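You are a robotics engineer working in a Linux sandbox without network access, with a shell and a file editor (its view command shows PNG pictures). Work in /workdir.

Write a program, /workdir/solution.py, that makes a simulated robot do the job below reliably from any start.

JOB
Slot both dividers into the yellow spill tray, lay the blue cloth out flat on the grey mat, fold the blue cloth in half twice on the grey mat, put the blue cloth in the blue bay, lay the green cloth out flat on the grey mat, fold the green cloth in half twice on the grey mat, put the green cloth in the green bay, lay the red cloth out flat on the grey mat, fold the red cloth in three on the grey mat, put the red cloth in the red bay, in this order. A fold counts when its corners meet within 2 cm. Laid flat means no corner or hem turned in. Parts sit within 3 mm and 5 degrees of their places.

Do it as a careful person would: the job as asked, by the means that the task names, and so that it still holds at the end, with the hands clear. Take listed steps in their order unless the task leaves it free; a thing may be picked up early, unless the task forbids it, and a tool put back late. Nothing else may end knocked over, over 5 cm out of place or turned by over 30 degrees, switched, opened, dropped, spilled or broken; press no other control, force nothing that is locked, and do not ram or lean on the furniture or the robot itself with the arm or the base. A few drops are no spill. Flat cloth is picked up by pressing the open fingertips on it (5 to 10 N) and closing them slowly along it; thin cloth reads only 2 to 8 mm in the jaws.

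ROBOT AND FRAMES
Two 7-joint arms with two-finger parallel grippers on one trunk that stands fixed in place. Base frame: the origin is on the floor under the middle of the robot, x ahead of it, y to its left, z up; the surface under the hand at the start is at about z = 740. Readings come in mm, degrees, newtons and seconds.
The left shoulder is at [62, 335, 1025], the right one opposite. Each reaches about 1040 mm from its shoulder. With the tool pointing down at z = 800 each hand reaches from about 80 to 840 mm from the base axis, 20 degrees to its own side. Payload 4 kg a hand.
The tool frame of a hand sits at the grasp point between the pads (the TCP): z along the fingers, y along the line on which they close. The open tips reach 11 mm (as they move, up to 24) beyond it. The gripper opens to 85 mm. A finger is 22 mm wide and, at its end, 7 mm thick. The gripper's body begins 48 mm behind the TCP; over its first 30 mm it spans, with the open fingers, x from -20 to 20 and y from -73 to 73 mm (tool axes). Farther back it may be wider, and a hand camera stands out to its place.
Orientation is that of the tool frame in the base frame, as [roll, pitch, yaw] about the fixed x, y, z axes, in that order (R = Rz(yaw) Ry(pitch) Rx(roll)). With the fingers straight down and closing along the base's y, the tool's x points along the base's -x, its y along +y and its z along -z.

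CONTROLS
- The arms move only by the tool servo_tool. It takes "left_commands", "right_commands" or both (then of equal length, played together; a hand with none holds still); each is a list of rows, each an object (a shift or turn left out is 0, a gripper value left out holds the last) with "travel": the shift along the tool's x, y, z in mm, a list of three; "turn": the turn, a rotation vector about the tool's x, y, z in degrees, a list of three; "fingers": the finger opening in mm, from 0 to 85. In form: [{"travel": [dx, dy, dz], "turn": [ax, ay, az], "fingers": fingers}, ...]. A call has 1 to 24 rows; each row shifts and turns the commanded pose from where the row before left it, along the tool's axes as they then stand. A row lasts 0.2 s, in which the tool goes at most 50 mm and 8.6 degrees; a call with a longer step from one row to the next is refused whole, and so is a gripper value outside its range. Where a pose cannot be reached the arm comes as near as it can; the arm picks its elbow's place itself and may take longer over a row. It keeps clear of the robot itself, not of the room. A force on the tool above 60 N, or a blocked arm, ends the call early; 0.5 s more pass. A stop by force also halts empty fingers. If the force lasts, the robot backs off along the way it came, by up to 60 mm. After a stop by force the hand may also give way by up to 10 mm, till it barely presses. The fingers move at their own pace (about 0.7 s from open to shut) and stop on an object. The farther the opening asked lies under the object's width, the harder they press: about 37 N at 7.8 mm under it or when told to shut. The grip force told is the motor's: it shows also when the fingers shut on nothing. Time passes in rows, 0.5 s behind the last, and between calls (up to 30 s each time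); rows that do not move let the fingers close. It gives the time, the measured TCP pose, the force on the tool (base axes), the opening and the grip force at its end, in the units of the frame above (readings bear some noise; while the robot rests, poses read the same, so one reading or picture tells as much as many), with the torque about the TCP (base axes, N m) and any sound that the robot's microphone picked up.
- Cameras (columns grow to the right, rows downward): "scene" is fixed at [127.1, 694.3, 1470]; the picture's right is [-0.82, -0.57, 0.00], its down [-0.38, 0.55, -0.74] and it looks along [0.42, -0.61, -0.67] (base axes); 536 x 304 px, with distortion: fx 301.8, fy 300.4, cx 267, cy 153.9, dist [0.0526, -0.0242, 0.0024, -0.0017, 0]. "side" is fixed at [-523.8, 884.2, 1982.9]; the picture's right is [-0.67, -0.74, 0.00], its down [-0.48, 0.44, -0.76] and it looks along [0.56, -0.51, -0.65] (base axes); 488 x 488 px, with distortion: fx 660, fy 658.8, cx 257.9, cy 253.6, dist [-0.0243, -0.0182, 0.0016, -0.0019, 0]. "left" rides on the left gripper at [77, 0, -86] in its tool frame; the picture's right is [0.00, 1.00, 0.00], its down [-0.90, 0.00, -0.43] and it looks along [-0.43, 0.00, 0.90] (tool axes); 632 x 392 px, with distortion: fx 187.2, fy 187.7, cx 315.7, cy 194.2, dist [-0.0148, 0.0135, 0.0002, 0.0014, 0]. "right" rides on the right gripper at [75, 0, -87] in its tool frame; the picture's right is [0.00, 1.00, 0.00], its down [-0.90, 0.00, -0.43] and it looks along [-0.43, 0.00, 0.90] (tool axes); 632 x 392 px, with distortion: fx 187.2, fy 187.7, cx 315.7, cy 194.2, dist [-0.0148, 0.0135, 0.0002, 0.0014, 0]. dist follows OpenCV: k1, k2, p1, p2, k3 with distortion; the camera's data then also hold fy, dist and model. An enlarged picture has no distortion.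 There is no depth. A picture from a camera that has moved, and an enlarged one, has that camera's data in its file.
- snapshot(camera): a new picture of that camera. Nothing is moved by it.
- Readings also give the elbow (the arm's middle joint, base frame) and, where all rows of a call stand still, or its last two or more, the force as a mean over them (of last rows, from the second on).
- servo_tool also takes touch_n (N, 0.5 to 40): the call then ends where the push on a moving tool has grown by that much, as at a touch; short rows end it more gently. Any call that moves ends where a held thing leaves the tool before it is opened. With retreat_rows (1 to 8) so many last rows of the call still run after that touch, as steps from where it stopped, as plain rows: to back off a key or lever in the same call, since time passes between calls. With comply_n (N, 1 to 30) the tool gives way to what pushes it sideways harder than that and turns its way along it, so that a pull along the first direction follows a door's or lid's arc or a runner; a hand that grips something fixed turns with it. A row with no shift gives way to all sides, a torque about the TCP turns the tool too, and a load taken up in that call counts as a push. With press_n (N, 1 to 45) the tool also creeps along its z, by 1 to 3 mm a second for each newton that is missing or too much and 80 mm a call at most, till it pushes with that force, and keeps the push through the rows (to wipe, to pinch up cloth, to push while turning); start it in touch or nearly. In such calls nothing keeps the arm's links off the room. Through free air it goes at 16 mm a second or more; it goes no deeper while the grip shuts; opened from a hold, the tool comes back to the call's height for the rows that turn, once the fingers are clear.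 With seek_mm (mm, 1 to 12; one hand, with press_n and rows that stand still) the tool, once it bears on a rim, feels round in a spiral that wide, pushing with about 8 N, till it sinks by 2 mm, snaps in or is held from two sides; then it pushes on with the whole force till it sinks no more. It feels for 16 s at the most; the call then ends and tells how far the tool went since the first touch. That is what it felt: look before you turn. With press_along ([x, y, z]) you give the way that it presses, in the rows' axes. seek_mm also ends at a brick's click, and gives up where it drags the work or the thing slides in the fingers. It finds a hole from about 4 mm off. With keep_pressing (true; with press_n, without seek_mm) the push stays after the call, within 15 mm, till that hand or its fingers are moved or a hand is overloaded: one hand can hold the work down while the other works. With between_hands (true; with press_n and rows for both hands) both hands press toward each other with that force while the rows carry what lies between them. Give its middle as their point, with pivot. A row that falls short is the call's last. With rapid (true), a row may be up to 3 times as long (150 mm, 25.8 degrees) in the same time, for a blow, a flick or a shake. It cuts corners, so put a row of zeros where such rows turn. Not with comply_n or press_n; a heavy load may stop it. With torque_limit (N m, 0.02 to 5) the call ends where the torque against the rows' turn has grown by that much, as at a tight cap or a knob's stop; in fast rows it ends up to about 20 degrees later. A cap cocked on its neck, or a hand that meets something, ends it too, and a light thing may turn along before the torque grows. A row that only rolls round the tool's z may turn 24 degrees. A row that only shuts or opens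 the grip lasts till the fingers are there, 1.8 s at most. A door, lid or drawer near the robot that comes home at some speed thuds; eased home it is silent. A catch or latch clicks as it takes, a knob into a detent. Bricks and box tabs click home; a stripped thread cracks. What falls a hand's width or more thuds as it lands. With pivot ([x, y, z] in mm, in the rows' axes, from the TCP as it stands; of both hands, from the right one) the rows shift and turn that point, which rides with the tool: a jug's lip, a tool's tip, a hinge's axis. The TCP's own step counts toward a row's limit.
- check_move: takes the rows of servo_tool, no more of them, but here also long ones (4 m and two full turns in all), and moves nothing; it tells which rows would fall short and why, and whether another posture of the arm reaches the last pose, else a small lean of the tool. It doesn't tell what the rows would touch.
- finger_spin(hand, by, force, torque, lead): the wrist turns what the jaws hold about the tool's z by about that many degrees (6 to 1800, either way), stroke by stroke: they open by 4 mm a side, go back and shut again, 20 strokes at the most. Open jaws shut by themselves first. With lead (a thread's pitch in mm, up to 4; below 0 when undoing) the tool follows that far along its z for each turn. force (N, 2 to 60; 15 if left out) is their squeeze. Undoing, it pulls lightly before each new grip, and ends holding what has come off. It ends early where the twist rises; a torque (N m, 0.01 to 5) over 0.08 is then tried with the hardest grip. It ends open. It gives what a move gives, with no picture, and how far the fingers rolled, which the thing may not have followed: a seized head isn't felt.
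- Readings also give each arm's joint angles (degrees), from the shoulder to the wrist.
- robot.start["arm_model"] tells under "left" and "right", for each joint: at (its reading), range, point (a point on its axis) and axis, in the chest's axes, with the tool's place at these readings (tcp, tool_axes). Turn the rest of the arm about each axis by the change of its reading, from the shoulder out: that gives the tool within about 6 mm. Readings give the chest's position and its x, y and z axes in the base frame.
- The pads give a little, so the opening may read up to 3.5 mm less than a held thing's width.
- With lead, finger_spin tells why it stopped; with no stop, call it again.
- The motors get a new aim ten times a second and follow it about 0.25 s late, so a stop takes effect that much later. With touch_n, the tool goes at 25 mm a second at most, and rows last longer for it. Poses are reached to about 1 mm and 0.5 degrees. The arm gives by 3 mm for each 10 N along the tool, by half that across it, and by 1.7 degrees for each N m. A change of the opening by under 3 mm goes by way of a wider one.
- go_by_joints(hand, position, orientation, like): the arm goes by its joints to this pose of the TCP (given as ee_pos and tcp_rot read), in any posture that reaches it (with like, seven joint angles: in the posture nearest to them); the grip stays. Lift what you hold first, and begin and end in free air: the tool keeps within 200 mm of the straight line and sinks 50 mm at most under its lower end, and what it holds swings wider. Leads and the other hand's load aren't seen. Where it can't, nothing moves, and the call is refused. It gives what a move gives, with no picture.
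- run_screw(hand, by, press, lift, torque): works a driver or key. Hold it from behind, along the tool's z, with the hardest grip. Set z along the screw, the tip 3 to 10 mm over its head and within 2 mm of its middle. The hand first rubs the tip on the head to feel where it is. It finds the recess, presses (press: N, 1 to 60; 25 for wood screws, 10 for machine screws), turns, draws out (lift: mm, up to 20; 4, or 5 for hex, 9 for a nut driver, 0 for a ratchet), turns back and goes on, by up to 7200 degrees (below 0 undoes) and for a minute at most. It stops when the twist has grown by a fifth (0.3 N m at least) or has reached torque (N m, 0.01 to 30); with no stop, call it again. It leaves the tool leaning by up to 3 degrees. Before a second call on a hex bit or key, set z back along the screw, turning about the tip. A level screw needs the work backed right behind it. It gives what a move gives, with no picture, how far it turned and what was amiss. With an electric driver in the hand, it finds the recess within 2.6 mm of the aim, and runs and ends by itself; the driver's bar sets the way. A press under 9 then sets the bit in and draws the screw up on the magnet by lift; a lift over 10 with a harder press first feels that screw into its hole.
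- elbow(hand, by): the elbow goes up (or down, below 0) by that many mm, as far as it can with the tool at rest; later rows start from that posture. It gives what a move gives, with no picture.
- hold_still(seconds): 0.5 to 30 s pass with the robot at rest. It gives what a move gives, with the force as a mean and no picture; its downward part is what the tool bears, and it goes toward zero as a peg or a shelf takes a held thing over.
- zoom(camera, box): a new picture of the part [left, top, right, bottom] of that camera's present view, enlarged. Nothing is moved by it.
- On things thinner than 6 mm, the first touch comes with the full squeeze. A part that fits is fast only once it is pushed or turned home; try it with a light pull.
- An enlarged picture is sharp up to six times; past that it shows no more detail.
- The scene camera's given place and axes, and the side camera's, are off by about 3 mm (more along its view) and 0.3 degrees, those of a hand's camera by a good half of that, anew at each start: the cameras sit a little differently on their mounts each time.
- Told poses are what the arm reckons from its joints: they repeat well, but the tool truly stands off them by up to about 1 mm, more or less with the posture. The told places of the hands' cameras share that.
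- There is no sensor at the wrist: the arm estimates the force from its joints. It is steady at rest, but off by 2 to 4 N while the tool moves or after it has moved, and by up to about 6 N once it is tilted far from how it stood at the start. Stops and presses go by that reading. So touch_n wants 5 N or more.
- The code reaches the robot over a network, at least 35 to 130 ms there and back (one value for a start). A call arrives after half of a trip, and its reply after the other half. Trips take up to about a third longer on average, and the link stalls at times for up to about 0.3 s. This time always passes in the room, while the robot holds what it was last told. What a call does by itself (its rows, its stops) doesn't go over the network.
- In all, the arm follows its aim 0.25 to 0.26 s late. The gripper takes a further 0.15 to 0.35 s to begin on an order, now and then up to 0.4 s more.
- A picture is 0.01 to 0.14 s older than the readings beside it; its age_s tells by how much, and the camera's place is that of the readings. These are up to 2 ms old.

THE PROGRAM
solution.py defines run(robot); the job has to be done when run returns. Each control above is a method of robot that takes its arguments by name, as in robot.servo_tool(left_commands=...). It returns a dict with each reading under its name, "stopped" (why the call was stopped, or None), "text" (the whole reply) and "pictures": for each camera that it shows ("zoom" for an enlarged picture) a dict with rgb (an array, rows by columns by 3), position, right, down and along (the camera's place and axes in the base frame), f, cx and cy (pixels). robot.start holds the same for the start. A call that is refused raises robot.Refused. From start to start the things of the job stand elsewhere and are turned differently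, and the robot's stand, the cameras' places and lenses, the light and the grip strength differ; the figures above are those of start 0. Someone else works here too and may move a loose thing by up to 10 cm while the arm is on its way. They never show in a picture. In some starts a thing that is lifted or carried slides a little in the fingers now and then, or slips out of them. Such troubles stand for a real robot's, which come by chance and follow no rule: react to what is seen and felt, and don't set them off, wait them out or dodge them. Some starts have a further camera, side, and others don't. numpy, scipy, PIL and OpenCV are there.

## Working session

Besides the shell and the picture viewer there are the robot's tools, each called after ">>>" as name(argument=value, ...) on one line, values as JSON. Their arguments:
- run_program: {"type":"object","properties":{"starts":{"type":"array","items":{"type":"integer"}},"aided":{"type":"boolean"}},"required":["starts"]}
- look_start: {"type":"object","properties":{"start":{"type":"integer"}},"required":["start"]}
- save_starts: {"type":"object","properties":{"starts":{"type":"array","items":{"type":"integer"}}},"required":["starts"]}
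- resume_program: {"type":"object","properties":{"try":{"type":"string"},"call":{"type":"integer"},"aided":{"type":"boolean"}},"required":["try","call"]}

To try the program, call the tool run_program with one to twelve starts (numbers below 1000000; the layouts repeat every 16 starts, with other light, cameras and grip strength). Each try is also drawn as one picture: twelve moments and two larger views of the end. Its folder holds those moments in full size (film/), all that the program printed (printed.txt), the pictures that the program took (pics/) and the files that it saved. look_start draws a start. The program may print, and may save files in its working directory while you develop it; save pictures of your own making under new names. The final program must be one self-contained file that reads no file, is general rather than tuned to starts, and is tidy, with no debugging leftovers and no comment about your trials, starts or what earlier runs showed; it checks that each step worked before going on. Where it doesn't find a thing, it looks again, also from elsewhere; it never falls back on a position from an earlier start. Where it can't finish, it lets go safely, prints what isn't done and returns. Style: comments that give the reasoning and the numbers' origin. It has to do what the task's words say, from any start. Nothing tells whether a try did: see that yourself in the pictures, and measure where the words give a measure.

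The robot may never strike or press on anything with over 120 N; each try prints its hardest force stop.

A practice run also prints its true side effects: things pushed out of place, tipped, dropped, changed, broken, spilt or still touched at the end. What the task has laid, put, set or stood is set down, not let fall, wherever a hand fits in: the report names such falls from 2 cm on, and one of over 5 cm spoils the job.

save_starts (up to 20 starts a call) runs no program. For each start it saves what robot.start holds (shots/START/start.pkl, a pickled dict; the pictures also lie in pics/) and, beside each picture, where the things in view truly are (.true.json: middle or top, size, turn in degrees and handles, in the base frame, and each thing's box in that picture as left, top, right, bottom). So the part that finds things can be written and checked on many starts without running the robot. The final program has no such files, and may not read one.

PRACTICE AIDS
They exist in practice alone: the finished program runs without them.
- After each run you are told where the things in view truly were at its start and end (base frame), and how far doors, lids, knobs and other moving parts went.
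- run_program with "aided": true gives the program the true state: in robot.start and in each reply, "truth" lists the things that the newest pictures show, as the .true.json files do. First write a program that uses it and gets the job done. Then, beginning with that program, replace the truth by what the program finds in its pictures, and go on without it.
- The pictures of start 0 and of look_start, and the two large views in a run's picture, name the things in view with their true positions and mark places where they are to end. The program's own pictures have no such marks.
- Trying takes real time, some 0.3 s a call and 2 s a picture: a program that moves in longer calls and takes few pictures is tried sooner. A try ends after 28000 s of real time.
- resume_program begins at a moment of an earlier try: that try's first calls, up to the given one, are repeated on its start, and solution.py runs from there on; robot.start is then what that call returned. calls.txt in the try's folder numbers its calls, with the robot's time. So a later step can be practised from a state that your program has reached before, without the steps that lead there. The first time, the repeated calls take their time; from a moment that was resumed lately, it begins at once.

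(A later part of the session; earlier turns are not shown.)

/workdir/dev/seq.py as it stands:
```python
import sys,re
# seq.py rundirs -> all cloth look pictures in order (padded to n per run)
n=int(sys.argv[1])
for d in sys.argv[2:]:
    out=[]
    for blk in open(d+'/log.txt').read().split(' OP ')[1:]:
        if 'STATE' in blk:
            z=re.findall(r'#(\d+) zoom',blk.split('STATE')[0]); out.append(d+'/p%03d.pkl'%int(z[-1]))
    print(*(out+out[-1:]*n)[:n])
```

>>> run_program(starts=[0,1,2,3,4,5,6,7,8,9,10,11], aided=true)

```text
start 0: the program ran to its end; ended at 251 s after 115 calls; force stops 0; side effects: none; picture: runs/034_start0/film.png
truly, at the start (base frame, mm): long divider middle [787.0, -132.0, 760.0], turned -90.0 degrees; short divider middle [673.0, -217.0, 765.0], turned -84.0 degrees; blue cloth middle [387.0, 435.0, 757.0], its own corners [[378.0, 500.0, 741.0], [314.0, 404.0, 743.0], [398.0, 325.0, 743.0], [471.0, 517.0, 741.0]], 36% lying open; grey mat top [425.0, 60.0, 741.0], turned -90.0 degrees; blue bay top [369.0, -222.0, 744.0], turned -90.0 degrees; green cloth middle [704.0, 400.0, 755.0], its own corners [[713.0, 438.0, 741.0], [775.0, 392.0, 741.0], [700.0, 462.0, 773.0], [620.0, 463.0, 741.0]], 26% lying open; green bay top [540.0, -222.0, 744.0], turned -90.0 degrees; red cloth middle [686.0, 115.0, 758.0], its own corners [[669.0, 129.0, 741.0], [765.0, 20.0, 742.0], [666.0, 57.0, 781.0], [664.0, 231.0, 742.0]], 27% lying open; red bay top [455.0, -374.0, 744.0], turned -90.0 degrees; spill tray middle [455.0, -290.0, 757.0], turned -90.0 degrees; divider stand middle [694.0, -214.0, 748.0], turned -84.0 degrees
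truly, at the end (base frame, mm): long divider middle [787.0, -132.0, 760.0], turned -90.0 degrees; short divider middle [673.0, -217.0, 765.0], turned -84.0 degrees; blue cloth middle [431.0, 65.0, 743.0], its own corners [[549.0, -67.0, 751.0], [554.0, 173.0, 756.0], [315.0, 201.0, 747.0], [308.0, -47.0, 745.0]], 97% lying open; grey mat top [425.0, 60.0, 741.0], turned -90.0 degrees; blue bay top [369.0, -222.0, 744.0], turned -90.0 degrees; green cloth middle [704.0, 400.0, 755.0], its own corners [[713.0, 438.0, 741.0], [775.0, 392.0, 741.0], [700.0, 462.0, 773.0], [620.0, 463.0, 741.0]], 26% lying open; green bay top [540.0, -222.0, 744.0], turned -90.0 degrees; red cloth middle [686.0, 115.0, 758.0], its own corners [[669.0, 129.0, 741.0], [765.0, 20.0, 742.0], [666.0, 57.0, 781.0], [664.0, 231.0, 742.0]], 27% lying open; red bay top [455.0, -374.0, 744.0], turned -90.0 degrees; spill tray middle [455.0, -290.0, 757.0], turned -90.0 degrees; divider stand middle [694.0, -214.0, 748.0], turned -84.0 degrees

start 1: the program ran to its end; ended at 262 s after 121 calls; force stops 0; side effects: none; picture: runs/034_start1/film.png
truly, at the start (base frame, mm): long divider middle [771.0, -281.0, 765.0], turned -108.0 degrees; short divider middle [729.0, -267.0, 765.0], turned -108.0 degrees; blue cloth middle [445.0, 393.0, 754.0], its own corners [[407.0, 454.0, 741.0], [381.0, 362.0, 741.0], [520.0, 265.0, 746.0], [518.0, 496.0, 741.0]], 48% lying open; grey mat top [475.0, 10.0, 741.0], turned -90.0 degrees; blue bay top [419.0, -272.0, 744.0], turned -90.0 degrees; green cloth middle [697.0, 333.0, 754.0], its own corners [[696.0, 364.0, 741.0], [770.0, 334.0, 741.0], [719.0, 409.0, 769.0], [597.0, 367.0, 741.0]], 27% lying open; green bay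 top [590.0, -272.0, 744.0], turned -90.0 degrees; red cloth middle [757.0, 106.0, 757.0], its own corners [[735.0, 132.0, 741.0], [772.0, -6.0, 742.0], [715.0, 162.0, 759.0], [721.0, 220.0, 741.0]], 23% lying open; red bay top [505.0, -424.0, 744.0], turned -90.0 degrees; spill tray middle [505.0, -340.0, 757.0], turned -90.0 degrees; divider stand middle [750.0, -274.0, 748.0], turned -108.0 degrees
truly, at the end (base frame, mm): long divider middle [771.0, -281.0, 765.0], turned -108.0 degrees; short divider middle [729.0, -267.0, 765.0], turned -108.0 degrees; blue cloth middle [445.0, 392.0, 754.0], its own corners [[407.0, 454.0, 741.0], [381.0, 362.0, 741.0], [520.0, 265.0, 746.0], [520.0, 496.0, 741.0]], 48% lying open; grey mat top [475.0, 10.0, 741.0], turned -90.0 degrees; blue bay top [419.0, -272.0, 744.0], turned -90.0 degrees; green cloth middle [477.0, 7.0, 743.0], its own corners [[600.0, 138.0, 753.0], [357.0, 125.0, 750.0], [352.0, -122.0, 744.0], [600.0, -116.0, 754.0]], 96% lying open; green bay top [590.0, -272.0, 744.0], turned -90.0 degrees; red cloth middle [757.0, 106.0, 757.0], its own corners [[735.0, 132.0, 741.0], [772.0, -6.0, 742.0], [715.0, 162.0, 759.0], [721.0, 220.0, 741.0]], 23% lying open; red bay top [505.0, -424.0, 744.0], turned -90.0 degrees; spill tray middle [505.0, -340.0, 757.0], turned -90.0 degrees; divider stand middle [750.0, -274.0, 748.0], turned -108.0 degrees

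start 2: the program ran to its end; ended at 257 s after 105 calls; force stops 0; side effects: none; picture: runs/034_start2/film.png
truly, at the start (base frame, mm): long divider middle [758.0, -299.0, 765.0], turned -95.0 degrees; short divider middle [714.0, -295.0, 765.0], turned -95.0 degrees; blue cloth middle [423.0, 335.0, 757.0], its own corners [[426.0, 369.0, 742.0], [373.0, 296.0, 741.0], [430.0, 255.0, 741.0], [505.0, 408.0, 742.0]], 26% lying open; grey mat top [475.0, -40.0, 741.0], turned -90.0 degrees; blue bay top [419.0, -322.0, 744.0], turned -90.0 degrees; green cloth middle [791.0, 272.0, 755.0], its own corners [[807.0, 308.0, 741.0], [870.0, 258.0, 741.0], [794.0, 340.0, 770.0], [675.0, 303.0, 741.0]], 26% lying open; green bay top [590.0, -322.0, 744.0], turned -90.0 degrees; red cloth middle [712.0, 9.0, 757.0], its own corners [[698.0, 31.0, 741.0], [723.0, -98.0, 742.0], [687.0, 24.0, 774.0], [672.0, 127.0, 741.0]], 25% lying open; red bay top [505.0, -474.0, 744.0], turned -90.0 degrees; spill tray middle [505.0, -390.0, 757.0], turned -90.0 degrees; divider stand middle [736.0, -297.0, 748.0], turned -95.0 degrees
truly, at the end (base frame, mm): long divider middle [758.0, -299.0, 765.0], turned -95.0 degrees; short divider middle [714.0, -295.0, 765.0], turned -95.0 degrees; blue cloth middle [423.0, 335.0, 757.0], its own corners [[426.0, 369.0, 742.0], [373.0, 296.0, 741.0], [430.0, 255.0, 741.0], [505.0, 408.0, 742.0]], 26% lying open; grey mat top [475.0, -40.0, 741.0], turned -90.0 degrees; blue bay top [419.0, -322.0, 744.0], turned -90.0 degrees; green cloth middle [791.0, 272.0, 755.0], its own corners [[807.0, 308.0, 741.0], [870.0, 258.0, 741.0], [794.0, 340.0, 770.0], [675.0, 303.0, 741.0]], 26% lying open; green bay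 top [590.0, -322.0, 744.0], turned -90.0 degrees; red cloth middle [510.0, -24.0, 745.0], its own corners [[382.0, 118.0, 752.0], [405.0, -168.0, 742.0], [613.0, -166.0, 744.0], [612.0, 86.0, 765.0]], 86% lying open; red bay top [505.0, -474.0, 744.0], turned -90.0 degrees; spill tray middle [505.0, -390.0, 757.0], turned -90.0 degrees; divider stand middle [736.0, -297.0, 748.0], turned -95.0 degrees

start 3: the program ran to its end; ended at 265 s after 116 calls; force stops 0; side effects: none; picture: runs/034_start3/film.png
truly, at the start (base frame, mm): long divider middle [781.0, -309.0, 765.0], turned -108.0 degrees; short divider middle [739.0, -296.0, 765.0], turned -108.0 degrees; blue cloth middle [442.0, 313.0, 757.0], its own corners [[404.0, 375.0, 741.0], [380.0, 275.0, 741.0], [542.0, 212.0, 741.0], [488.0, 426.0, 741.0]], 43% lying open; grey mat top [475.0, 10.0, 741.0], turned -90.0 degrees; blue bay top [419.0, -272.0, 744.0], turned -90.0 degrees; green cloth middle [723.0, 342.0, 758.0], its own corners [[736.0, 378.0, 741.0], [780.0, 289.0, 760.0], [753.0, 373.0, 789.0], [622.0, 386.0, 741.0]], 25% lying open; green bay top [590.0, -272.0, 744.0], turned -90.0 degrees; red cloth middle [721.0, 88.0, 759.0], its own corners [[682.0, 117.0, 741.0], [738.0, -8.0, 742.0], [687.0, 78.0, 785.0], [667.0, 195.0, 741.0]], 24% lying open; red bay top [505.0, -424.0, 744.0], turned -90.0 degrees; spill tray middle [505.0, -340.0, 757.0], turned -90.0 degrees; divider stand middle [760.0, -302.0, 748.0], turned -108.0 degrees
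truly, at the end (base frame, mm): long divider middle [781.0, -309.0, 765.0], turned -108.0 degrees; short divider middle [739.0, -296.0, 765.0], turned -108.0 degrees; blue cloth middle [491.0, 30.0, 744.0], its own corners [[623.0, 134.0, 751.0], [387.0, 147.0, 742.0], [358.0, -91.0, 748.0], [604.0, -98.0, 754.0]], 95% lying open; grey mat top [475.0, 10.0, 741.0], turned -90.0 degrees; blue bay top [419.0, -272.0, 744.0], turned -90.0 degrees; green cloth middle [723.0, 342.0, 758.0], its own corners [[736.0, 378.0, 741.0], [780.0, 289.0, 760.0], [753.0, 373.0, 789.0], [622.0, 386.0, 741.0]], 25% lying open; green bay top [590.0, -272.0, 744.0], turned -90.0 degrees; red cloth middle [721.0, 88.0, 759.0], its own corners [[682.0, 117.0, 741.0], [738.0, -8.0, 742.0], [687.0, 78.0, 785.0], [667.0, 195.0, 741.0]], 24% lying open; red bay top [505.0, -424.0, 744.0], turned -90.0 degrees; spill tray middle [505.0, -340.0, 757.0], turned -90.0 degrees; divider stand middle [760.0, -302.0, 748.0], turned -108.0 degrees

start 4: the program ran to its end; ended at 242 s after 121 calls; force stops 0; side effects: none; picture: runs/034_start4/film.png
truly, at the start (base frame, mm): long divider middle [751.0, -164.0, 760.0], turned -78.0 degrees; short divider middle [623.0, -165.0, 765.0], turned -87.0 degrees; blue cloth middle [387.0, 436.0, 759.0], its own corners [[368.0, 489.0, 741.0], [326.0, 406.0, 741.0], [416.0, 316.0, 742.0], [457.0, 512.0, 741.0]], 38% lying open; grey mat top [375.0, 110.0, 741.0], turned -90.0 degrees; blue bay top [319.0, -172.0, 744.0], turned -90.0 degrees; green cloth middle [664.0, 370.0, 756.0], its own corners [[679.0, 399.0, 741.0], [723.0, 331.0, 751.0], [671.0, 432.0, 776.0], [573.0, 435.0, 741.0]], 25% lying open; green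 bay top [490.0, -172.0, 744.0], turned -90.0 degrees; red cloth middle [610.0, 176.0, 758.0], its own corners [[587.0, 196.0, 741.0], [643.0, 82.0, 742.0], [571.0, 225.0, 768.0], [570.0, 296.0, 741.0]], 23% lying open; red bay top [405.0, -324.0, 744.0], turned -90.0 degrees; spill tray middle [405.0, -240.0, 757.0], turned -90.0 degrees; divider stand middle [644.0, -164.0, 748.0], turned -87.0 degrees
truly, at the end (base frame, mm): long divider middle [751.0, -164.0, 760.0], turned -78.0 degrees; short divider middle [623.0, -165.0, 765.0], turned -87.0 degrees; blue cloth middle [387.0, 436.0, 759.0], its own corners [[368.0, 489.0, 741.0], [326.0, 406.0, 741.0], [416.0, 316.0, 742.0], [457.0, 512.0, 741.0]], 38% lying open; grey mat top [375.0, 110.0, 741.0], turned -90.0 degrees; blue bay top [319.0, -172.0, 744.0], turned -90.0 degrees; green cloth middle [381.0, 125.0, 744.0], its own corners [[496.0, -8.0, 746.0], [509.0, 230.0, 742.0], [272.0, 265.0, 747.0], [245.0, 13.0, 742.0]], 95% lying open; green bay top [490.0, -172.0, 744.0], turned -90.0 degrees; red cloth middle [610.0, 176.0, 758.0], its own corners [[587.0, 196.0, 741.0], [643.0, 82.0, 742.0], [572.0, 225.0, 768.0], [561.0, 294.0, 741.0]], 23% lying open; red bay top [405.0, -324.0, 744.0], turned -90.0 degrees; spill tray middle [405.0, -240.0, 757.0], turned -90.0 degrees; divider stand middle [644.0, -164.0, 748.0], turned -87.0 degrees

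start 5: the program ran to its end; ended at 251 s after 114 calls; force stops 0; side effects: none; picture: runs/034_start5/film.png
truly, at the start (base frame, mm): long divider middle [889.0, -279.0, 760.0], turned -86.0 degrees; short divider middle [727.0, -247.0, 765.0], turned -96.0 degrees; blue cloth middle [448.0, 350.0, 755.0], its own corners [[412.0, 415.0, 741.0], [390.0, 321.0, 747.0], [525.0, 230.0, 744.0], [513.0, 457.0, 741.0]], 46% lying open; grey mat top [475.0, 10.0, 741.0], turned -90.0 degrees; blue bay top [419.0, -272.0, 744.0], turned -90.0 degrees; green cloth middle [686.0, 363.0, 754.0], its own corners [[691.0, 402.0, 741.0], [774.0, 373.0, 755.0], [682.0, 422.0, 763.0], [573.0, 361.0, 741.0]], 29% lying open; green bay top [590.0, -272.0, 744.0], turned -90.0 degrees; red cloth middle [800.0, 99.0, 760.0], its own corners [[771.0, 132.0, 741.0], [794.0, -2.0, 742.0], [762.0, 104.0, 780.0], [789.0, 221.0, 741.0]], 26% lying open; red bay top [505.0, -424.0, 744.0], turned -90.0 degrees; spill tray middle [505.0, -340.0, 757.0], turned -90.0 degrees
truly, at the end (base frame, mm): long divider middle [889.0, -279.0, 760.0], turned -86.0 degrees; short divider middle [727.0, -247.0, 765.0], turned -96.0 degrees; blue cloth middle [447.0, 349.0, 754.0], its own corners [[404.0, 417.0, 741.0], [388.0, 320.0, 744.0], [527.0, 228.0, 744.0], [513.0, 457.0, 741.0]], 46% lying open; grey mat top [475.0, 10.0, 741.0], turned -90.0 degrees; blue bay top [419.0, -272.0, 744.0], turned -90.0 degrees; green cloth middle [686.0, 363.0, 754.0], its own corners [[691.0, 402.0, 741.0], [774.0, 373.0, 755.0], [682.0, 422.0, 763.0], [573.0, 361.0, 741.0]], 29% lying open; green bay top [590.0, -272.0, 744.0], turned -90.0 degrees; red cloth middle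 [517.0, 69.0, 748.0], its own corners [[603.0, 159.0, 749.0], [355.0, 139.0, 763.0], [590.0, 169.0, 751.0], [618.0, -81.0, 749.0]], 49% lying open; red bay top [505.0, -424.0, 744.0], turned -90.0 degrees; spill tray middle [505.0, -340.0, 757.0], turned -90.0 degrees; divider stand middle [749.0, -249.0, 748.0], turned -96.0 degrees

start 6: the program ran to its end; ended at 255 s after 116 calls; force stops 0; side effects: none; picture: runs/034_start6/film.png
truly, at the start (base frame, mm): long divider middle [815.0, -217.0, 760.0], turned 76.0 degrees; short divider middle [688.0, -235.0, 765.0], turned -99.0 degrees; blue cloth middle [427.0, 450.0, 756.0], its own corners [[401.0, 524.0, 741.0], [378.0, 414.0, 742.0], [456.0, 378.0, 741.0], [508.0, 543.0, 741.0]], 41% lying open; grey mat top [425.0, 60.0, 741.0], turned -90.0 degrees; blue bay top [369.0, -222.0, 744.0], turned -90.0 degrees; green cloth middle [748.0, 392.0, 756.0], its own corners [[770.0, 428.0, 741.0], [806.0, 362.0, 741.0], [759.0, 455.0, 753.0], [674.0, 470.0, 743.0]], 25% lying open; green bay top [540.0, -222.0, 744.0], turned -90.0 degrees; red cloth middle [665.0, 98.0, 760.0], its own corners [[645.0, 123.0, 741.0], [683.0, -16.0, 742.0], [630.0, 66.0, 780.0], [627.0, 209.0, 741.0]], 24% lying open; red bay top [455.0, -374.0, 744.0], turned -90.0 degrees; spill tray middle [455.0, -290.0, 757.0], turned -90.0 degrees; divider stand middle [710.0, -238.0, 748.0], turned -99.0 degrees
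truly, at the end (base frame, mm): long divider middle [815.0, -217.0, 760.0], turned 76.0 degrees; short divider middle [688.0, -235.0, 765.0], turned -99.0 degrees; blue cloth middle [355.0, 56.0, 746.0], its own corners [[290.0, -65.0, 750.0], [282.0, -60.0, 749.0], [297.0, 184.0, 747.0], [316.0, 184.0, 747.0]], 50% lying open; grey mat top [425.0, 60.0, 741.0], turned -90.0 degrees; blue bay top [369.0, -222.0, 744.0], turned -90.0 degrees; green cloth middle [748.0, 392.0, 756.0], its own corners [[770.0, 428.0, 741.0], [806.0, 362.0, 741.0], [759.0, 455.0, 753.0], [674.0, 470.0, 743.0]], 25% lying open; green bay top [540.0, -222.0, 744.0], turned -90.0 degrees; red cloth middle [665.0, 98.0, 760.0], its own corners [[645.0, 123.0, 741.0], [683.0, -16.0, 742.0], [630.0, 66.0, 780.0], [627.0, 209.0, 741.0]], 24% lying open; red bay top [455.0, -374.0, 744.0], turned -90.0 degrees; spill tray middle [455.0, -290.0, 757.0], turned -90.0 degrees; divider stand middle [710.0, -238.0, 748.0], turned -99.0 degrees

start 7: the program ran to its end; ended at 248 s after 126 calls; force stops 0; side effects: none; picture: runs/034_start7/film.png
truly, at the start (base frame, mm): long divider middle [881.0, -241.0, 760.0], turned 80.0 degrees; short divider middle [724.0, -126.0, 765.0], turned -86.0 degrees; blue cloth middle [455.0, 403.0, 757.0], its own corners [[444.0, 458.0, 741.0], [390.0, 398.0, 741.0], [539.0, 298.0, 745.0], [518.0, 499.0, 741.0]], 40% lying open; grey mat top [475.0, 60.0, 741.0], turned -90.0 degrees; blue bay top [419.0, -222.0, 744.0], turned -90.0 degrees; green cloth middle [759.0, 383.0, 755.0], its own corners [[775.0, 418.0, 741.0], [828.0, 354.0, 742.0], [755.0, 443.0, 758.0], [678.0, 458.0, 741.0]], 27% lying open; green bay top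 [590.0, -222.0, 744.0], turned -90.0 degrees; red cloth middle [701.0, 118.0, 759.0], its own corners [[677.0, 153.0, 741.0], [714.0, 22.0, 742.0], [657.0, 110.0, 798.0], [666.0, 237.0, 741.0]], 24% lying open; red bay top [505.0, -374.0, 744.0], turned -90.0 degrees; spill tray middle [505.0, -290.0, 757.0], turned -90.0 degrees; divider stand middle [746.0, -125.0, 748.0], turned -86.0 degrees
truly, at the end (base frame, mm): long divider middle [881.0, -241.0, 760.0], turned 80.0 degrees; short divider middle [724.0, -126.0, 765.0], turned -86.0 degrees; blue cloth middle [455.0, 402.0, 756.0], its own corners [[444.0, 458.0, 741.0], [390.0, 398.0, 741.0], [543.0, 298.0, 745.0], [518.0, 499.0, 741.0]], 40% lying open; grey mat top [475.0, 60.0, 741.0], turned -90.0 degrees; blue bay top [419.0, -222.0, 744.0], turned -90.0 degrees; green cloth middle [536.0, 82.0, 750.0], its own corners [[561.0, -29.0, 742.0], [441.0, 49.0, 742.0], [563.0, 253.0, 760.0], [502.0, 67.0, 742.0]], 38% lying open; green bay top [590.0, -222.0, 744.0], turned -90.0 degrees; red cloth middle [701.0, 118.0, 759.0], its own corners [[677.0, 153.0, 741.0], [714.0, 22.0, 742.0], [657.0, 110.0, 798.0], [666.0, 237.0, 741.0]], 24% lying open; red bay top [505.0, -374.0, 744.0], turned -90.0 degrees; spill tray middle [505.0, -290.0, 757.0], turned -90.0 degrees; divider stand middle [746.0, -125.0, 748.0], turned -86.0 degrees

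start 8: the program ran to its end; ended at 235 s after 104 calls; force stops 0; side effects: none; picture: runs/034_start8/film.png
truly, at the start (base frame, mm): long divider middle [867.0, -302.0, 760.0], turned 117.0 degrees; short divider middle [728.0, -270.0, 765.0], turned -90.0 degrees; blue cloth middle [464.0, 319.0, 754.0], its own corners [[418.0, 371.0, 741.0], [403.0, 271.0, 741.0], [574.0, 222.0, 743.0], [501.0, 440.0, 741.0]], 46% lying open; grey mat top [475.0, 10.0, 741.0], turned -90.0 degrees; blue bay top [419.0, -272.0, 744.0], turned -90.0 degrees; green cloth middle [715.0, 356.0, 756.0], its own corners [[714.0, 389.0, 741.0], [785.0, 344.0, 742.0], [725.0, 414.0, 762.0], [626.0, 407.0, 741.0]], 24% lying open; green bay top [590.0, -272.0, 744.0], turned -90.0 degrees; red cloth middle [723.0, 132.0, 756.0], its own corners [[710.0, 146.0, 741.0], [756.0, 5.0, 742.0], [667.0, 162.0, 746.0], [709.0, 250.0, 746.0]], 25% lying open; red bay top [505.0, -424.0, 744.0], turned -90.0 degrees; spill tray middle [505.0, -340.0, 757.0], turned -90.0 degrees; divider stand middle [750.0, -270.0, 748.0], turned -90.0 degrees
truly, at the end (base frame, mm): long divider middle [867.0, -302.0, 760.0], turned 117.0 degrees; short divider middle [728.0, -270.0, 765.0], turned -90.0 degrees; blue cloth middle [464.0, 319.0, 754.0], its own corners [[418.0, 371.0, 741.0], [403.0, 271.0, 741.0], [574.0, 222.0, 743.0], [501.0, 440.0, 741.0]], 46% lying open; grey mat top [475.0, 10.0, 741.0], turned -90.0 degrees; blue bay top [419.0, -272.0, 744.0], turned -90.0 degrees; green cloth middle [715.0, 356.0, 756.0], its own corners [[714.0, 389.0, 741.0], [785.0, 344.0, 742.0], [725.0, 414.0, 762.0], [626.0, 407.0, 741.0]], 24% lying open; green bay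 top [590.0, -272.0, 744.0], turned -90.0 degrees; red cloth middle [510.0, 11.0, 745.0], its own corners [[599.0, 159.0, 742.0], [618.0, -112.0, 744.0], [389.0, -141.0, 750.0], [401.0, 153.0, 753.0]], 86% lying open; red bay top [505.0, -424.0, 744.0], turned -90.0 degrees; spill tray middle [505.0, -340.0, 757.0], turned -90.0 degrees; divider stand middle [750.0, -270.0, 748.0], turned -90.0 degrees

start 9: the program ran to its end; ended at 240 s after 110 calls; force stops 0; side effects: none; picture: runs/034_start9/film.png
truly, at the start (base frame, mm): long divider middle [811.0, -153.0, 760.0], turned -128.0 degrees; short divider middle [691.0, -164.0, 765.0], turned -94.0 degrees; blue cloth middle [404.0, 391.0, 756.0], its own corners [[366.0, 468.0, 741.0], [356.0, 356.0, 741.0], [481.0, 275.0, 745.0], [495.0, 463.0, 741.0]], 41% lying open; grey mat top [425.0, 110.0, 741.0], turned -90.0 degrees; blue bay top [369.0, -172.0, 744.0], turned -90.0 degrees; green cloth middle [737.0, 438.0, 753.0], its own corners [[755.0, 484.0, 741.0], [806.0, 422.0, 742.0], [733.0, 502.0, 758.0], [650.0, 500.0, 741.0]], 25% lying open; green bay top [540.0, -172.0, 744.0], turned -90.0 degrees; red cloth middle [704.0, 178.0, 758.0], its own corners [[666.0, 199.0, 741.0], [727.0, 85.0, 742.0], [679.0, 218.0, 764.0], [662.0, 293.0, 741.0]], 24% lying open; red bay top [455.0, -324.0, 744.0], turned -90.0 degrees; spill tray middle [455.0, -240.0, 757.0], turned -90.0 degrees; divider stand middle [713.0, -166.0, 748.0], turned -94.0 degrees
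truly, at the end (base frame, mm): long divider middle [811.0, -153.0, 760.0], turned -128.0 degrees; short divider middle [691.0, -164.0, 765.0], turned -94.0 degrees; blue cloth middle [371.0, -167.0, 750.0], its own corners [[433.0, -106.0, 745.0], [430.0, -106.0, 754.0], [425.0, -102.0, 755.0], [425.0, -125.0, 769.0]], 25% lying open; grey mat top [425.0, 110.0, 741.0], turned -90.0 degrees; blue bay top [369.0, -172.0, 744.0], turned -90.0 degrees; green cloth middle [737.0, 438.0, 753.0], its own corners [[755.0, 484.0, 741.0], [806.0, 422.0, 742.0], [733.0, 502.0, 758.0], [650.0, 500.0, 741.0]], 25% lying open; green bay top [540.0, -172.0, 744.0], turned -90.0 degrees; red cloth middle [704.0, 178.0, 758.0], its own corners [[666.0, 199.0, 741.0], [727.0, 85.0, 742.0], [679.0, 218.0, 764.0], [662.0, 293.0, 741.0]], 24% lying open; red bay top [455.0, -324.0, 744.0], turned -90.0 degrees; spill tray middle [455.0, -240.0, 757.0], turned -90.0 degrees; divider stand middle [713.0, -166.0, 748.0], turned -94.0 degrees

start 10: the program ran to its end; ended at 257 s after 125 calls; force stops 0; side effects: none; picture: runs/034_start10/film.png
truly, at the start (base frame, mm): long divider middle [810.0, -235.0, 760.0], turned 65.0 degrees; short divider middle [683.0, -199.0, 765.0], turned -108.0 degrees; blue cloth middle [423.0, 327.0, 755.0], its own corners [[380.0, 354.0, 741.0], [396.0, 276.0, 741.0], [541.0, 249.0, 748.0], [447.0, 450.0, 741.0]], 44% lying open; grey mat top [425.0, 10.0, 741.0], turned -90.0 degrees; blue bay top [369.0, -272.0, 744.0], turned -90.0 degrees; green cloth middle [690.0, 276.0, 753.0], its own corners [[700.0, 311.0, 741.0], [766.0, 276.0, 741.0], [673.0, 338.0, 767.0], [601.0, 334.0, 741.0]], 27% lying open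; green bay top [540.0, -272.0, 744.0], turned -90.0 degrees; red cloth middle [713.0, 50.0, 757.0], its own corners [[702.0, 63.0, 741.0], [756.0, -73.0, 742.0], [654.0, 48.0, 761.0], [694.0, 153.0, 741.0]], 25% lying open; red bay top [455.0, -424.0, 744.0], turned -90.0 degrees; spill tray middle [455.0, -340.0, 757.0], turned -90.0 degrees; divider stand middle [704.0, -206.0, 748.0], turned -108.0 degrees
truly, at the end (base frame, mm): long divider middle [810.0, -235.0, 760.0], turned 65.0 degrees; short divider middle [683.0, -199.0, 765.0], turned -108.0 degrees; blue cloth middle [422.0, 323.0, 753.0], its own corners [[366.0, 350.0, 741.0], [400.0, 277.0, 741.0], [539.0, 239.0, 747.0], [460.0, 452.0, 741.0]], 47% lying open; grey mat top [425.0, 10.0, 741.0], turned -90.0 degrees; blue bay top [369.0, -272.0, 744.0], turned -90.0 degrees; green cloth middle [423.0, -2.0, 746.0], its own corners [[310.0, -134.0, 742.0], [540.0, -117.0, 745.0], [547.0, 111.0, 750.0], [300.0, 114.0, 743.0]], 89% lying open; green bay top [540.0, -272.0, 744.0], turned -90.0 degrees; red cloth middle [713.0, 50.0, 757.0], its own corners [[702.0, 63.0, 741.0], [756.0, -73.0, 742.0], [654.0, 48.0, 761.0], [694.0, 153.0, 741.0]], 25% lying open; red bay top [455.0, -424.0, 744.0], turned -90.0 degrees; spill tray middle [455.0, -340.0, 757.0], turned -90.0 degrees; divider stand middle [704.0, -206.0, 748.0], turned -108.0 degrees

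start 11: the program ran to its end; ended at 223 s after 109 calls; force stops 0; side effects: none; picture: runs/034_start11/film.png
truly, at the start (base frame, mm): long divider middle [826.0, -270.0, 760.0], turned 65.0 degrees; short divider middle [672.0, -232.0, 765.0], turned -95.0 degrees; blue cloth middle [407.0, 258.0, 760.0], its own corners [[386.0, 313.0, 741.0], [324.0, 234.0, 746.0], [409.0, 191.0, 741.0], [453.0, 353.0, 741.0]], 31% lying open; grey mat top [425.0, -40.0, 741.0], turned -90.0 degrees; blue bay top [369.0, -322.0, 744.0], turned -90.0 degrees; green cloth middle [676.0, 305.0, 757.0], its own corners [[665.0, 348.0, 741.0], [744.0, 313.0, 741.0], [706.0, 370.0, 775.0], [554.0, 320.0, 741.0]], 26% lying open; green bay top [540.0, -322.0, 744.0], turned -90.0 degrees; red cloth middle [735.0, -17.0, 759.0], its own corners [[701.0, -2.0, 741.0], [763.0, -130.0, 742.0], [721.0, -29.0, 788.0], [653.0, 47.0, 741.0]], 25% lying open; red bay top [455.0, -474.0, 744.0], turned -90.0 degrees; spill tray middle [455.0, -390.0, 757.0], turned -90.0 degrees; divider stand middle [694.0, -233.0, 748.0], turned -95.0 degrees
truly, at the end (base frame, mm): long divider middle [826.0, -270.0, 760.0], turned 65.0 degrees; short divider middle [672.0, -232.0, 765.0], turned -95.0 degrees; blue cloth middle [407.0, 258.0, 760.0], its own corners [[386.0, 313.0, 741.0], [324.0, 234.0, 746.0], [408.0, 189.0, 741.0], [453.0, 353.0, 741.0]], 31% lying open; grey mat top [425.0, -40.0, 741.0], turned -90.0 degrees; blue bay top [369.0, -322.0, 744.0], turned -90.0 degrees; green cloth middle [676.0, 305.0, 757.0], its own corners [[665.0, 348.0, 741.0], [744.0, 313.0, 741.0], [706.0, 370.0, 775.0], [554.0, 320.0, 741.0]], 26% lying open; green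 bay top [540.0, -322.0, 744.0], turned -90.0 degrees; red cloth middle [427.0, -33.0, 745.0], its own corners [[562.0, 81.0, 742.0], [485.0, -182.0, 749.0], [323.0, -9.0, 761.0], [312.0, 91.0, 751.0]], 73% lying open; red bay top [455.0, -474.0, 744.0], turned -90.0 degrees; spill tray middle [455.0, -390.0, 757.0], turned -90.0 degrees; divider stand middle [694.0, -233.0, 748.0], turned -95.0 degrees
```

```bash
cd /workdir; python3 dev/ops.py runs/034_* | cut -c1-200; HALF=200 python3 dev/show.py 7 280 $(python3 dev/seq.py 7 runs/034_start{0,1,2,3,4,5})
```

```text
== 034_start0 ['250.8']  begin blue  > 0.36;
   lay232 R8L2 2.9,8.8@2,3:22,23 s217 r2.0,1.6 > 0.97 z 1 9 9 5 | 247 257 252 258 m 2 2 2 4;
   lay225W R2L2 2.0,2.3@1,0:17,23 r0.0,1.6 > 0.94 z 15 3 7 1 | 239 262 246 248 m 13 4 2 1;
   lay231W R2L2 2.3,2.3@2,3:18,21 r1.6,1.6 > 0.95 z 1 2 10 13 | 251 246 255 257 m 6 2 3 4;
   lay224W L8R2 2.3,2.3@0,3:20,16 r1.6,2.0 > 0.98 z 10 1 7 8 | 253 256 253 256 m 5 3 8 4;
   lay221W L8R2 2.3,2.9@2,3:17,18 r2.0,2.3 > 0.96 z 1 4 11 10 | 257 243 257 251 m 3 5 15 2;
   lay227W L2R2 2.9,2.3@1,0:19,18 r2.3,1.6 > 0.97 z 10 15 6 4 | 258 255 246 257 m 19 2 6 1 !TROUBLE time;
== 034_start1 ['262.0']  begin green  > 0.27;
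   lay145 NOPLAN >;
   lay232 NOPLAN >;
   single L0 3.2@3:16 > 0.39;
   lay327 L0R0 3.2,2.6@0,3:15,36 s292 > 0.46;
   lay211 L2R2 1.9,2.6@1,2:7,37 s218 r1.6,2.6 > 0.87 | 229 255 230 256 m 9 12 1 4;
   lay216W L2R2 2.9,3.2@1,2:23,15 r1.9,2.6 > 0.87 | 255 217 256 234 m 3 9 3 4;
   lay216 L2R2 2.6,2.9@0,3:20,22 s217 r1.6,1.6 > 0.97 z 12 4 2 18 | 258 248 257 249 m 7 3 0 1;
   lay227W L2R2 8.0,2.6@1,2:14,22 r1.9,0.0 > 0.88 | 239 253 222 258 m 5 15 0 1;
   lay225 L2R2 2.6,2.6@0,3:19,24 s224 r1.6,1.6 > 0.96 z 12 9 3 13 | 258 248 259 245 m 11 2 3 1 !TROUBLE time;
== 034_start10 ['256.5']  begin green  > 0.27;
   single L0 2.3@3:19 > 0.67;
   lay198 L8R2 2.3,2.3@1,0:24,22 s225 r0.0,1.6 > 0.92 z 12 26 1 1 | 242 240 238 262 m 6 13 1 12;
   lay233W R2L2 2.1,2.1@3,2:17,18 r1.6,1.6 > 0.98 z 1 1 11 21 | 255 242 260 259 m 2 4 3 3;
   lay228W L2R2 2.3,2.3@1,2:20,16 r1.6,1.6 > 0.95 z 11 13 13 1 | 258 252 252 251 m 2 9 2 4;
   lay228W L2R2 2.3,2.1@0,3:16,14 r1.6,1.6 > 0.98 z 10 1 2 1 | 257 252 257 255 m 5 3 11 1;
   lay224W R2L2 2.3,2.1@0,1:21,19 r1.6,1.6 > 0.98 z 9 9 7 11 | 255 257 259 256 m 0 4 1 11;
   lay225W L2R2 2.1,2.3@2,1:20,15 r0.0,1.6 > 0.89 | 260 222 250 250 m 14 5 1 13 !TROUBLE time;
== 034_start11 ['222.8']  begin red  > 0.25;
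   lay232 L2R2 3.3,2.3@3,1:23,18 s330 r2.6,0.0 > 0.5;
   lay173 R2L2 2.6,4.3@0,3:21,32 s179 r1.7,3.6 > 0.68;
   lay245 R2L2 2.3,2.0@0,1:21,25 s252 r1.7,1.7 > 0.93 z 12 4 1 1 | 249 306 257 265 m 11 8 8 4;
   lay225W R2L2 2.3,2.0@1,2:20,20 r2.0,1.7 > 0.99 z 1 8 13 10 | 255 295 256 298 m 2 4 6 3;
   fold2 L3R3 2.6,30.4 r1.3,0.0 > 0.73 z 1 8 20 10 d 101 237 250 255 | e 272 258 !TROUBLE red cloth is not folded;
== 034_start2 ['256.7']  begin red  > 0.25;
   lay232 L2R2 2.4,2.8@3,1:22,18 s273 r2.4,1.5 > 0.47;
   lay356 L0R0 7.1,2.8@3,1:22,53 s300 > 0.29;
   lay356 R0L0 2.8,3.2@1,3:59,16 s283 > 0.34;
   lay232 R8L2 2.4,2.8@2,0:21,20 s335 r0.0,3.2 > 0.44 !left hand out of reach, approached as fa;
   lay356 R0L0 1.5,2.8@2,0:17,6 s348 > 0.5;
   lay243 L2R2 2.8,3.2@3,2:19,25 s243 r2.8,2.4 > 0.86 | 298 218 281 238 m 6 5 5 13 !TROUBLE time;
== 034_start3 ['265.4']  begin blue  > 0.43;
   lay232 R8L2 2.1,2.9@2,3:23,24 s220 r0.0,2.1 > 0.86 | 247 219 257 224 m 3 7 5 2;
   lay227W R2L2 2.5,2.9@1,0:19,22 r1.5,2.1 > 0.95 z 1 9 1 12 | 256 249 258 238 m 1 3 3 8;
   lay226W L2R2 3.2,2.9@0,1:21,14 r0.0,1.5 > 0.88 | 215 241 243 262 m 3 1 8 13;
   lay226W L2R2 2.1,5.1@3,2:18,20 r2.1,1.5 > 1.0 z 1 2 10 9 | 258 257 251 259 m 4 1 6 7;
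   lay227W L2R8 2.5,2.5@1,2:18,21 r2.1,1.5 > 0.87 | 229 254 218 255 m 8 4 1 4;
   lay208 L2R2 2.5,2.9@0,3:19,23 s209 r8.7,1.5 > 0.95 z 10 1 7 13 | 248 255 241 254 m 4 5 5 14 !TROUBLE time;
== 034_start4 ['242.1']  begin green  > 0.25;
   single L0 miss@3:19 > 0.26;
   single L0 miss@3:20 > 0.27;
   single L0 2.9@3:61 > 0.35;
   lay327 R0L0 2.9,2.3@3,0:60,16 s260 > 0.47;
   lay133 R16L8 3.1,2.3@3,2:23,21 s194 r0.0,0.0 > 0.72;
   lay226W L2R2 3.1,2.3@2,1:21,17 r1.6,1.6 > 0.99 z 3 1 7 2 | 257 258 254 250 m 5 12 2 4;
   lay224W L2R2 3.1,9.1@2,3:20,20 r1.6,1.6 > 0.95 z 3 12 19 11 | 256 246 243 260 m 6 3 4 6;
   lay230W L24R8 2.9,1.6@1,0:14,16 r0.0,0.0 > 0.95 z 5 1 6 1 | 247 256 239 259 m 5 4 10 2 !TROUBLE time;
== 034_start5 ['250.7']  begin red  > 0.26;
   lay232 NOPLAN >;
   single L16 1.5@1:19 > 0.48;
   lay194 L2R8 3.6,6.0@2,3:13,36 s199 r2.4,1.5 > 0.51;
   lay224W R8L16 2.8,2.4@2,1:7,13 r0.0,0.0 > 0.52;
   lay220W R8L16 3.2,2.4@0,3:21,20 r2.4,0.0 > 0.47;
   lay211 R2L2 4.3,3.6@2,1:13,20 s217 r2.4,2.8 > 0.5;
   lay203 L8R2 2.0,2.8@0,3:15,27 s203 r1.5,2.8 > 0.49 !TROUBLE time;
== 034_start6 ['254.8']  begin blue  > 0.41;
   lay327 R24L0 4.8,2.9@2,0:41,29 s241 > 0.43;
   lay186 R2L2 1.9,3.2@1,0:21,31 s185 r1.6,2.9 > 0.43 !right hand out of reach, approached as f;
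   lay327 R0L0 3.2,1.9@2,0:22,12 s311 > 0.46;
   lay179 L2R8 2.4,3.2@1,2:15,28 s188 r2.4,2.4 > 0.85;
   lay216 L2R2 2.4,2.9@0,1:23,21 s220 r1.6,2.4 > 0.96 z 12 1 12 14 | 252 249 254 255 m 2 5 6 7;
   fold2 R3L9 3.2,2.9 r1.6,2.4 > 0.5 z 9 8 6 6 d 9 19 244 246 | e 263 129 !right hand out of reach, approached as f !right hand out of reach, approached as f !TROUBLE blue cloth is not folded;
== 034_start7 ['248.5']  begin green  > 0.27;
   lay232 NOPLAN >;
   single L0 miss@3:17 > 0.27;
   lay232 NOPLAN >;
   single L0 miss@3:18 > 0.28;
   single L0 miss@3:17 > 0.29;
   single L8 2.9@0:12 > 0.51;
   lay206 R2L2 2.9,2.4@0,3:9,63 s214 r8.4,1.9 > 0.76;
   lay219W L2R2 2.4,2.4@2,1:20,21 r0.0,1.7 > 0.94 z 19 9 6 14 | 236 244 259 257 m 12 4 4 6;
   lay229W L2R16 2.4,1.2@2,3:17,9 r1.7,0.0 > 0.45;
   lay327 L0R0 2.9,2.4@2,0:14,51 s276 > 0.35;
   lay327 R0L0 2.9,2.9@0,2:32,20 s275 > 0.38 !TROUBLE time;
== 034_start8 ['234.9']  begin red  > 0.25;
   lay232 R16L2 2.8,2.8@1,3:21,20 s302 r0.0,1.6 > 0.38;
   lay232 R2L2 2.4,8.8@1,0:15,21 s264 r2.0,1.6 > 0.87 | 304 220 289 229 m 1 11 0 25;
   lay237 R2L2 2.4,2.8@2,3:21,19 s246 r1.6,2.0 > 0.88 | 296 230 301 223 m 10 1 3 2;
   lay271W R2L2 2.4,2.4@1,0:11,10 r2.4,2.4 > 0.87 | 222 298 226 300 m 4 1 12 1;
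   lay273W L2R2 3.6,3.2@0,1:16,19 r2.4,1.6 > 0.86 | 298 205 295 229 m 11 2 0 5 !TROUBLE time;
== 034_start9 ['240.2']  begin blue  > 0.41;
   lay232 R8L8 2.4,8.8@2,3:21,22 s229 r0.0,2.1 > 0.89 | 249 226 256 232 m 2 4 4 1;
   lay226W R2L2 2.4,2.1@1,0:19,23 r1.8,0.0 > 0.95 z 1 11 2 1 | 247 258 262 240 m 10 1 4 8;
   lay227W L2R2 2.4,2.8@1,2:18,18 r1.8,2.4 > 0.98 z 5 7 6 17 | 250 253 257 254 m 4 0 7 4;
   fold1 R0L0 2.8,2.1 > 0.5 z 1 16 18 1 d 6 12 242 246 | e 263 131;
   fold4 R16L3 4.5,3.5 r2.4,2.8 > 0.26 z 1 8 10 25 d 18 3d 26 | e 131 131;
   stow R3 3.8 > 0.25 z 4 13 14 28 d 23 3d 32 | e 130 130;
```

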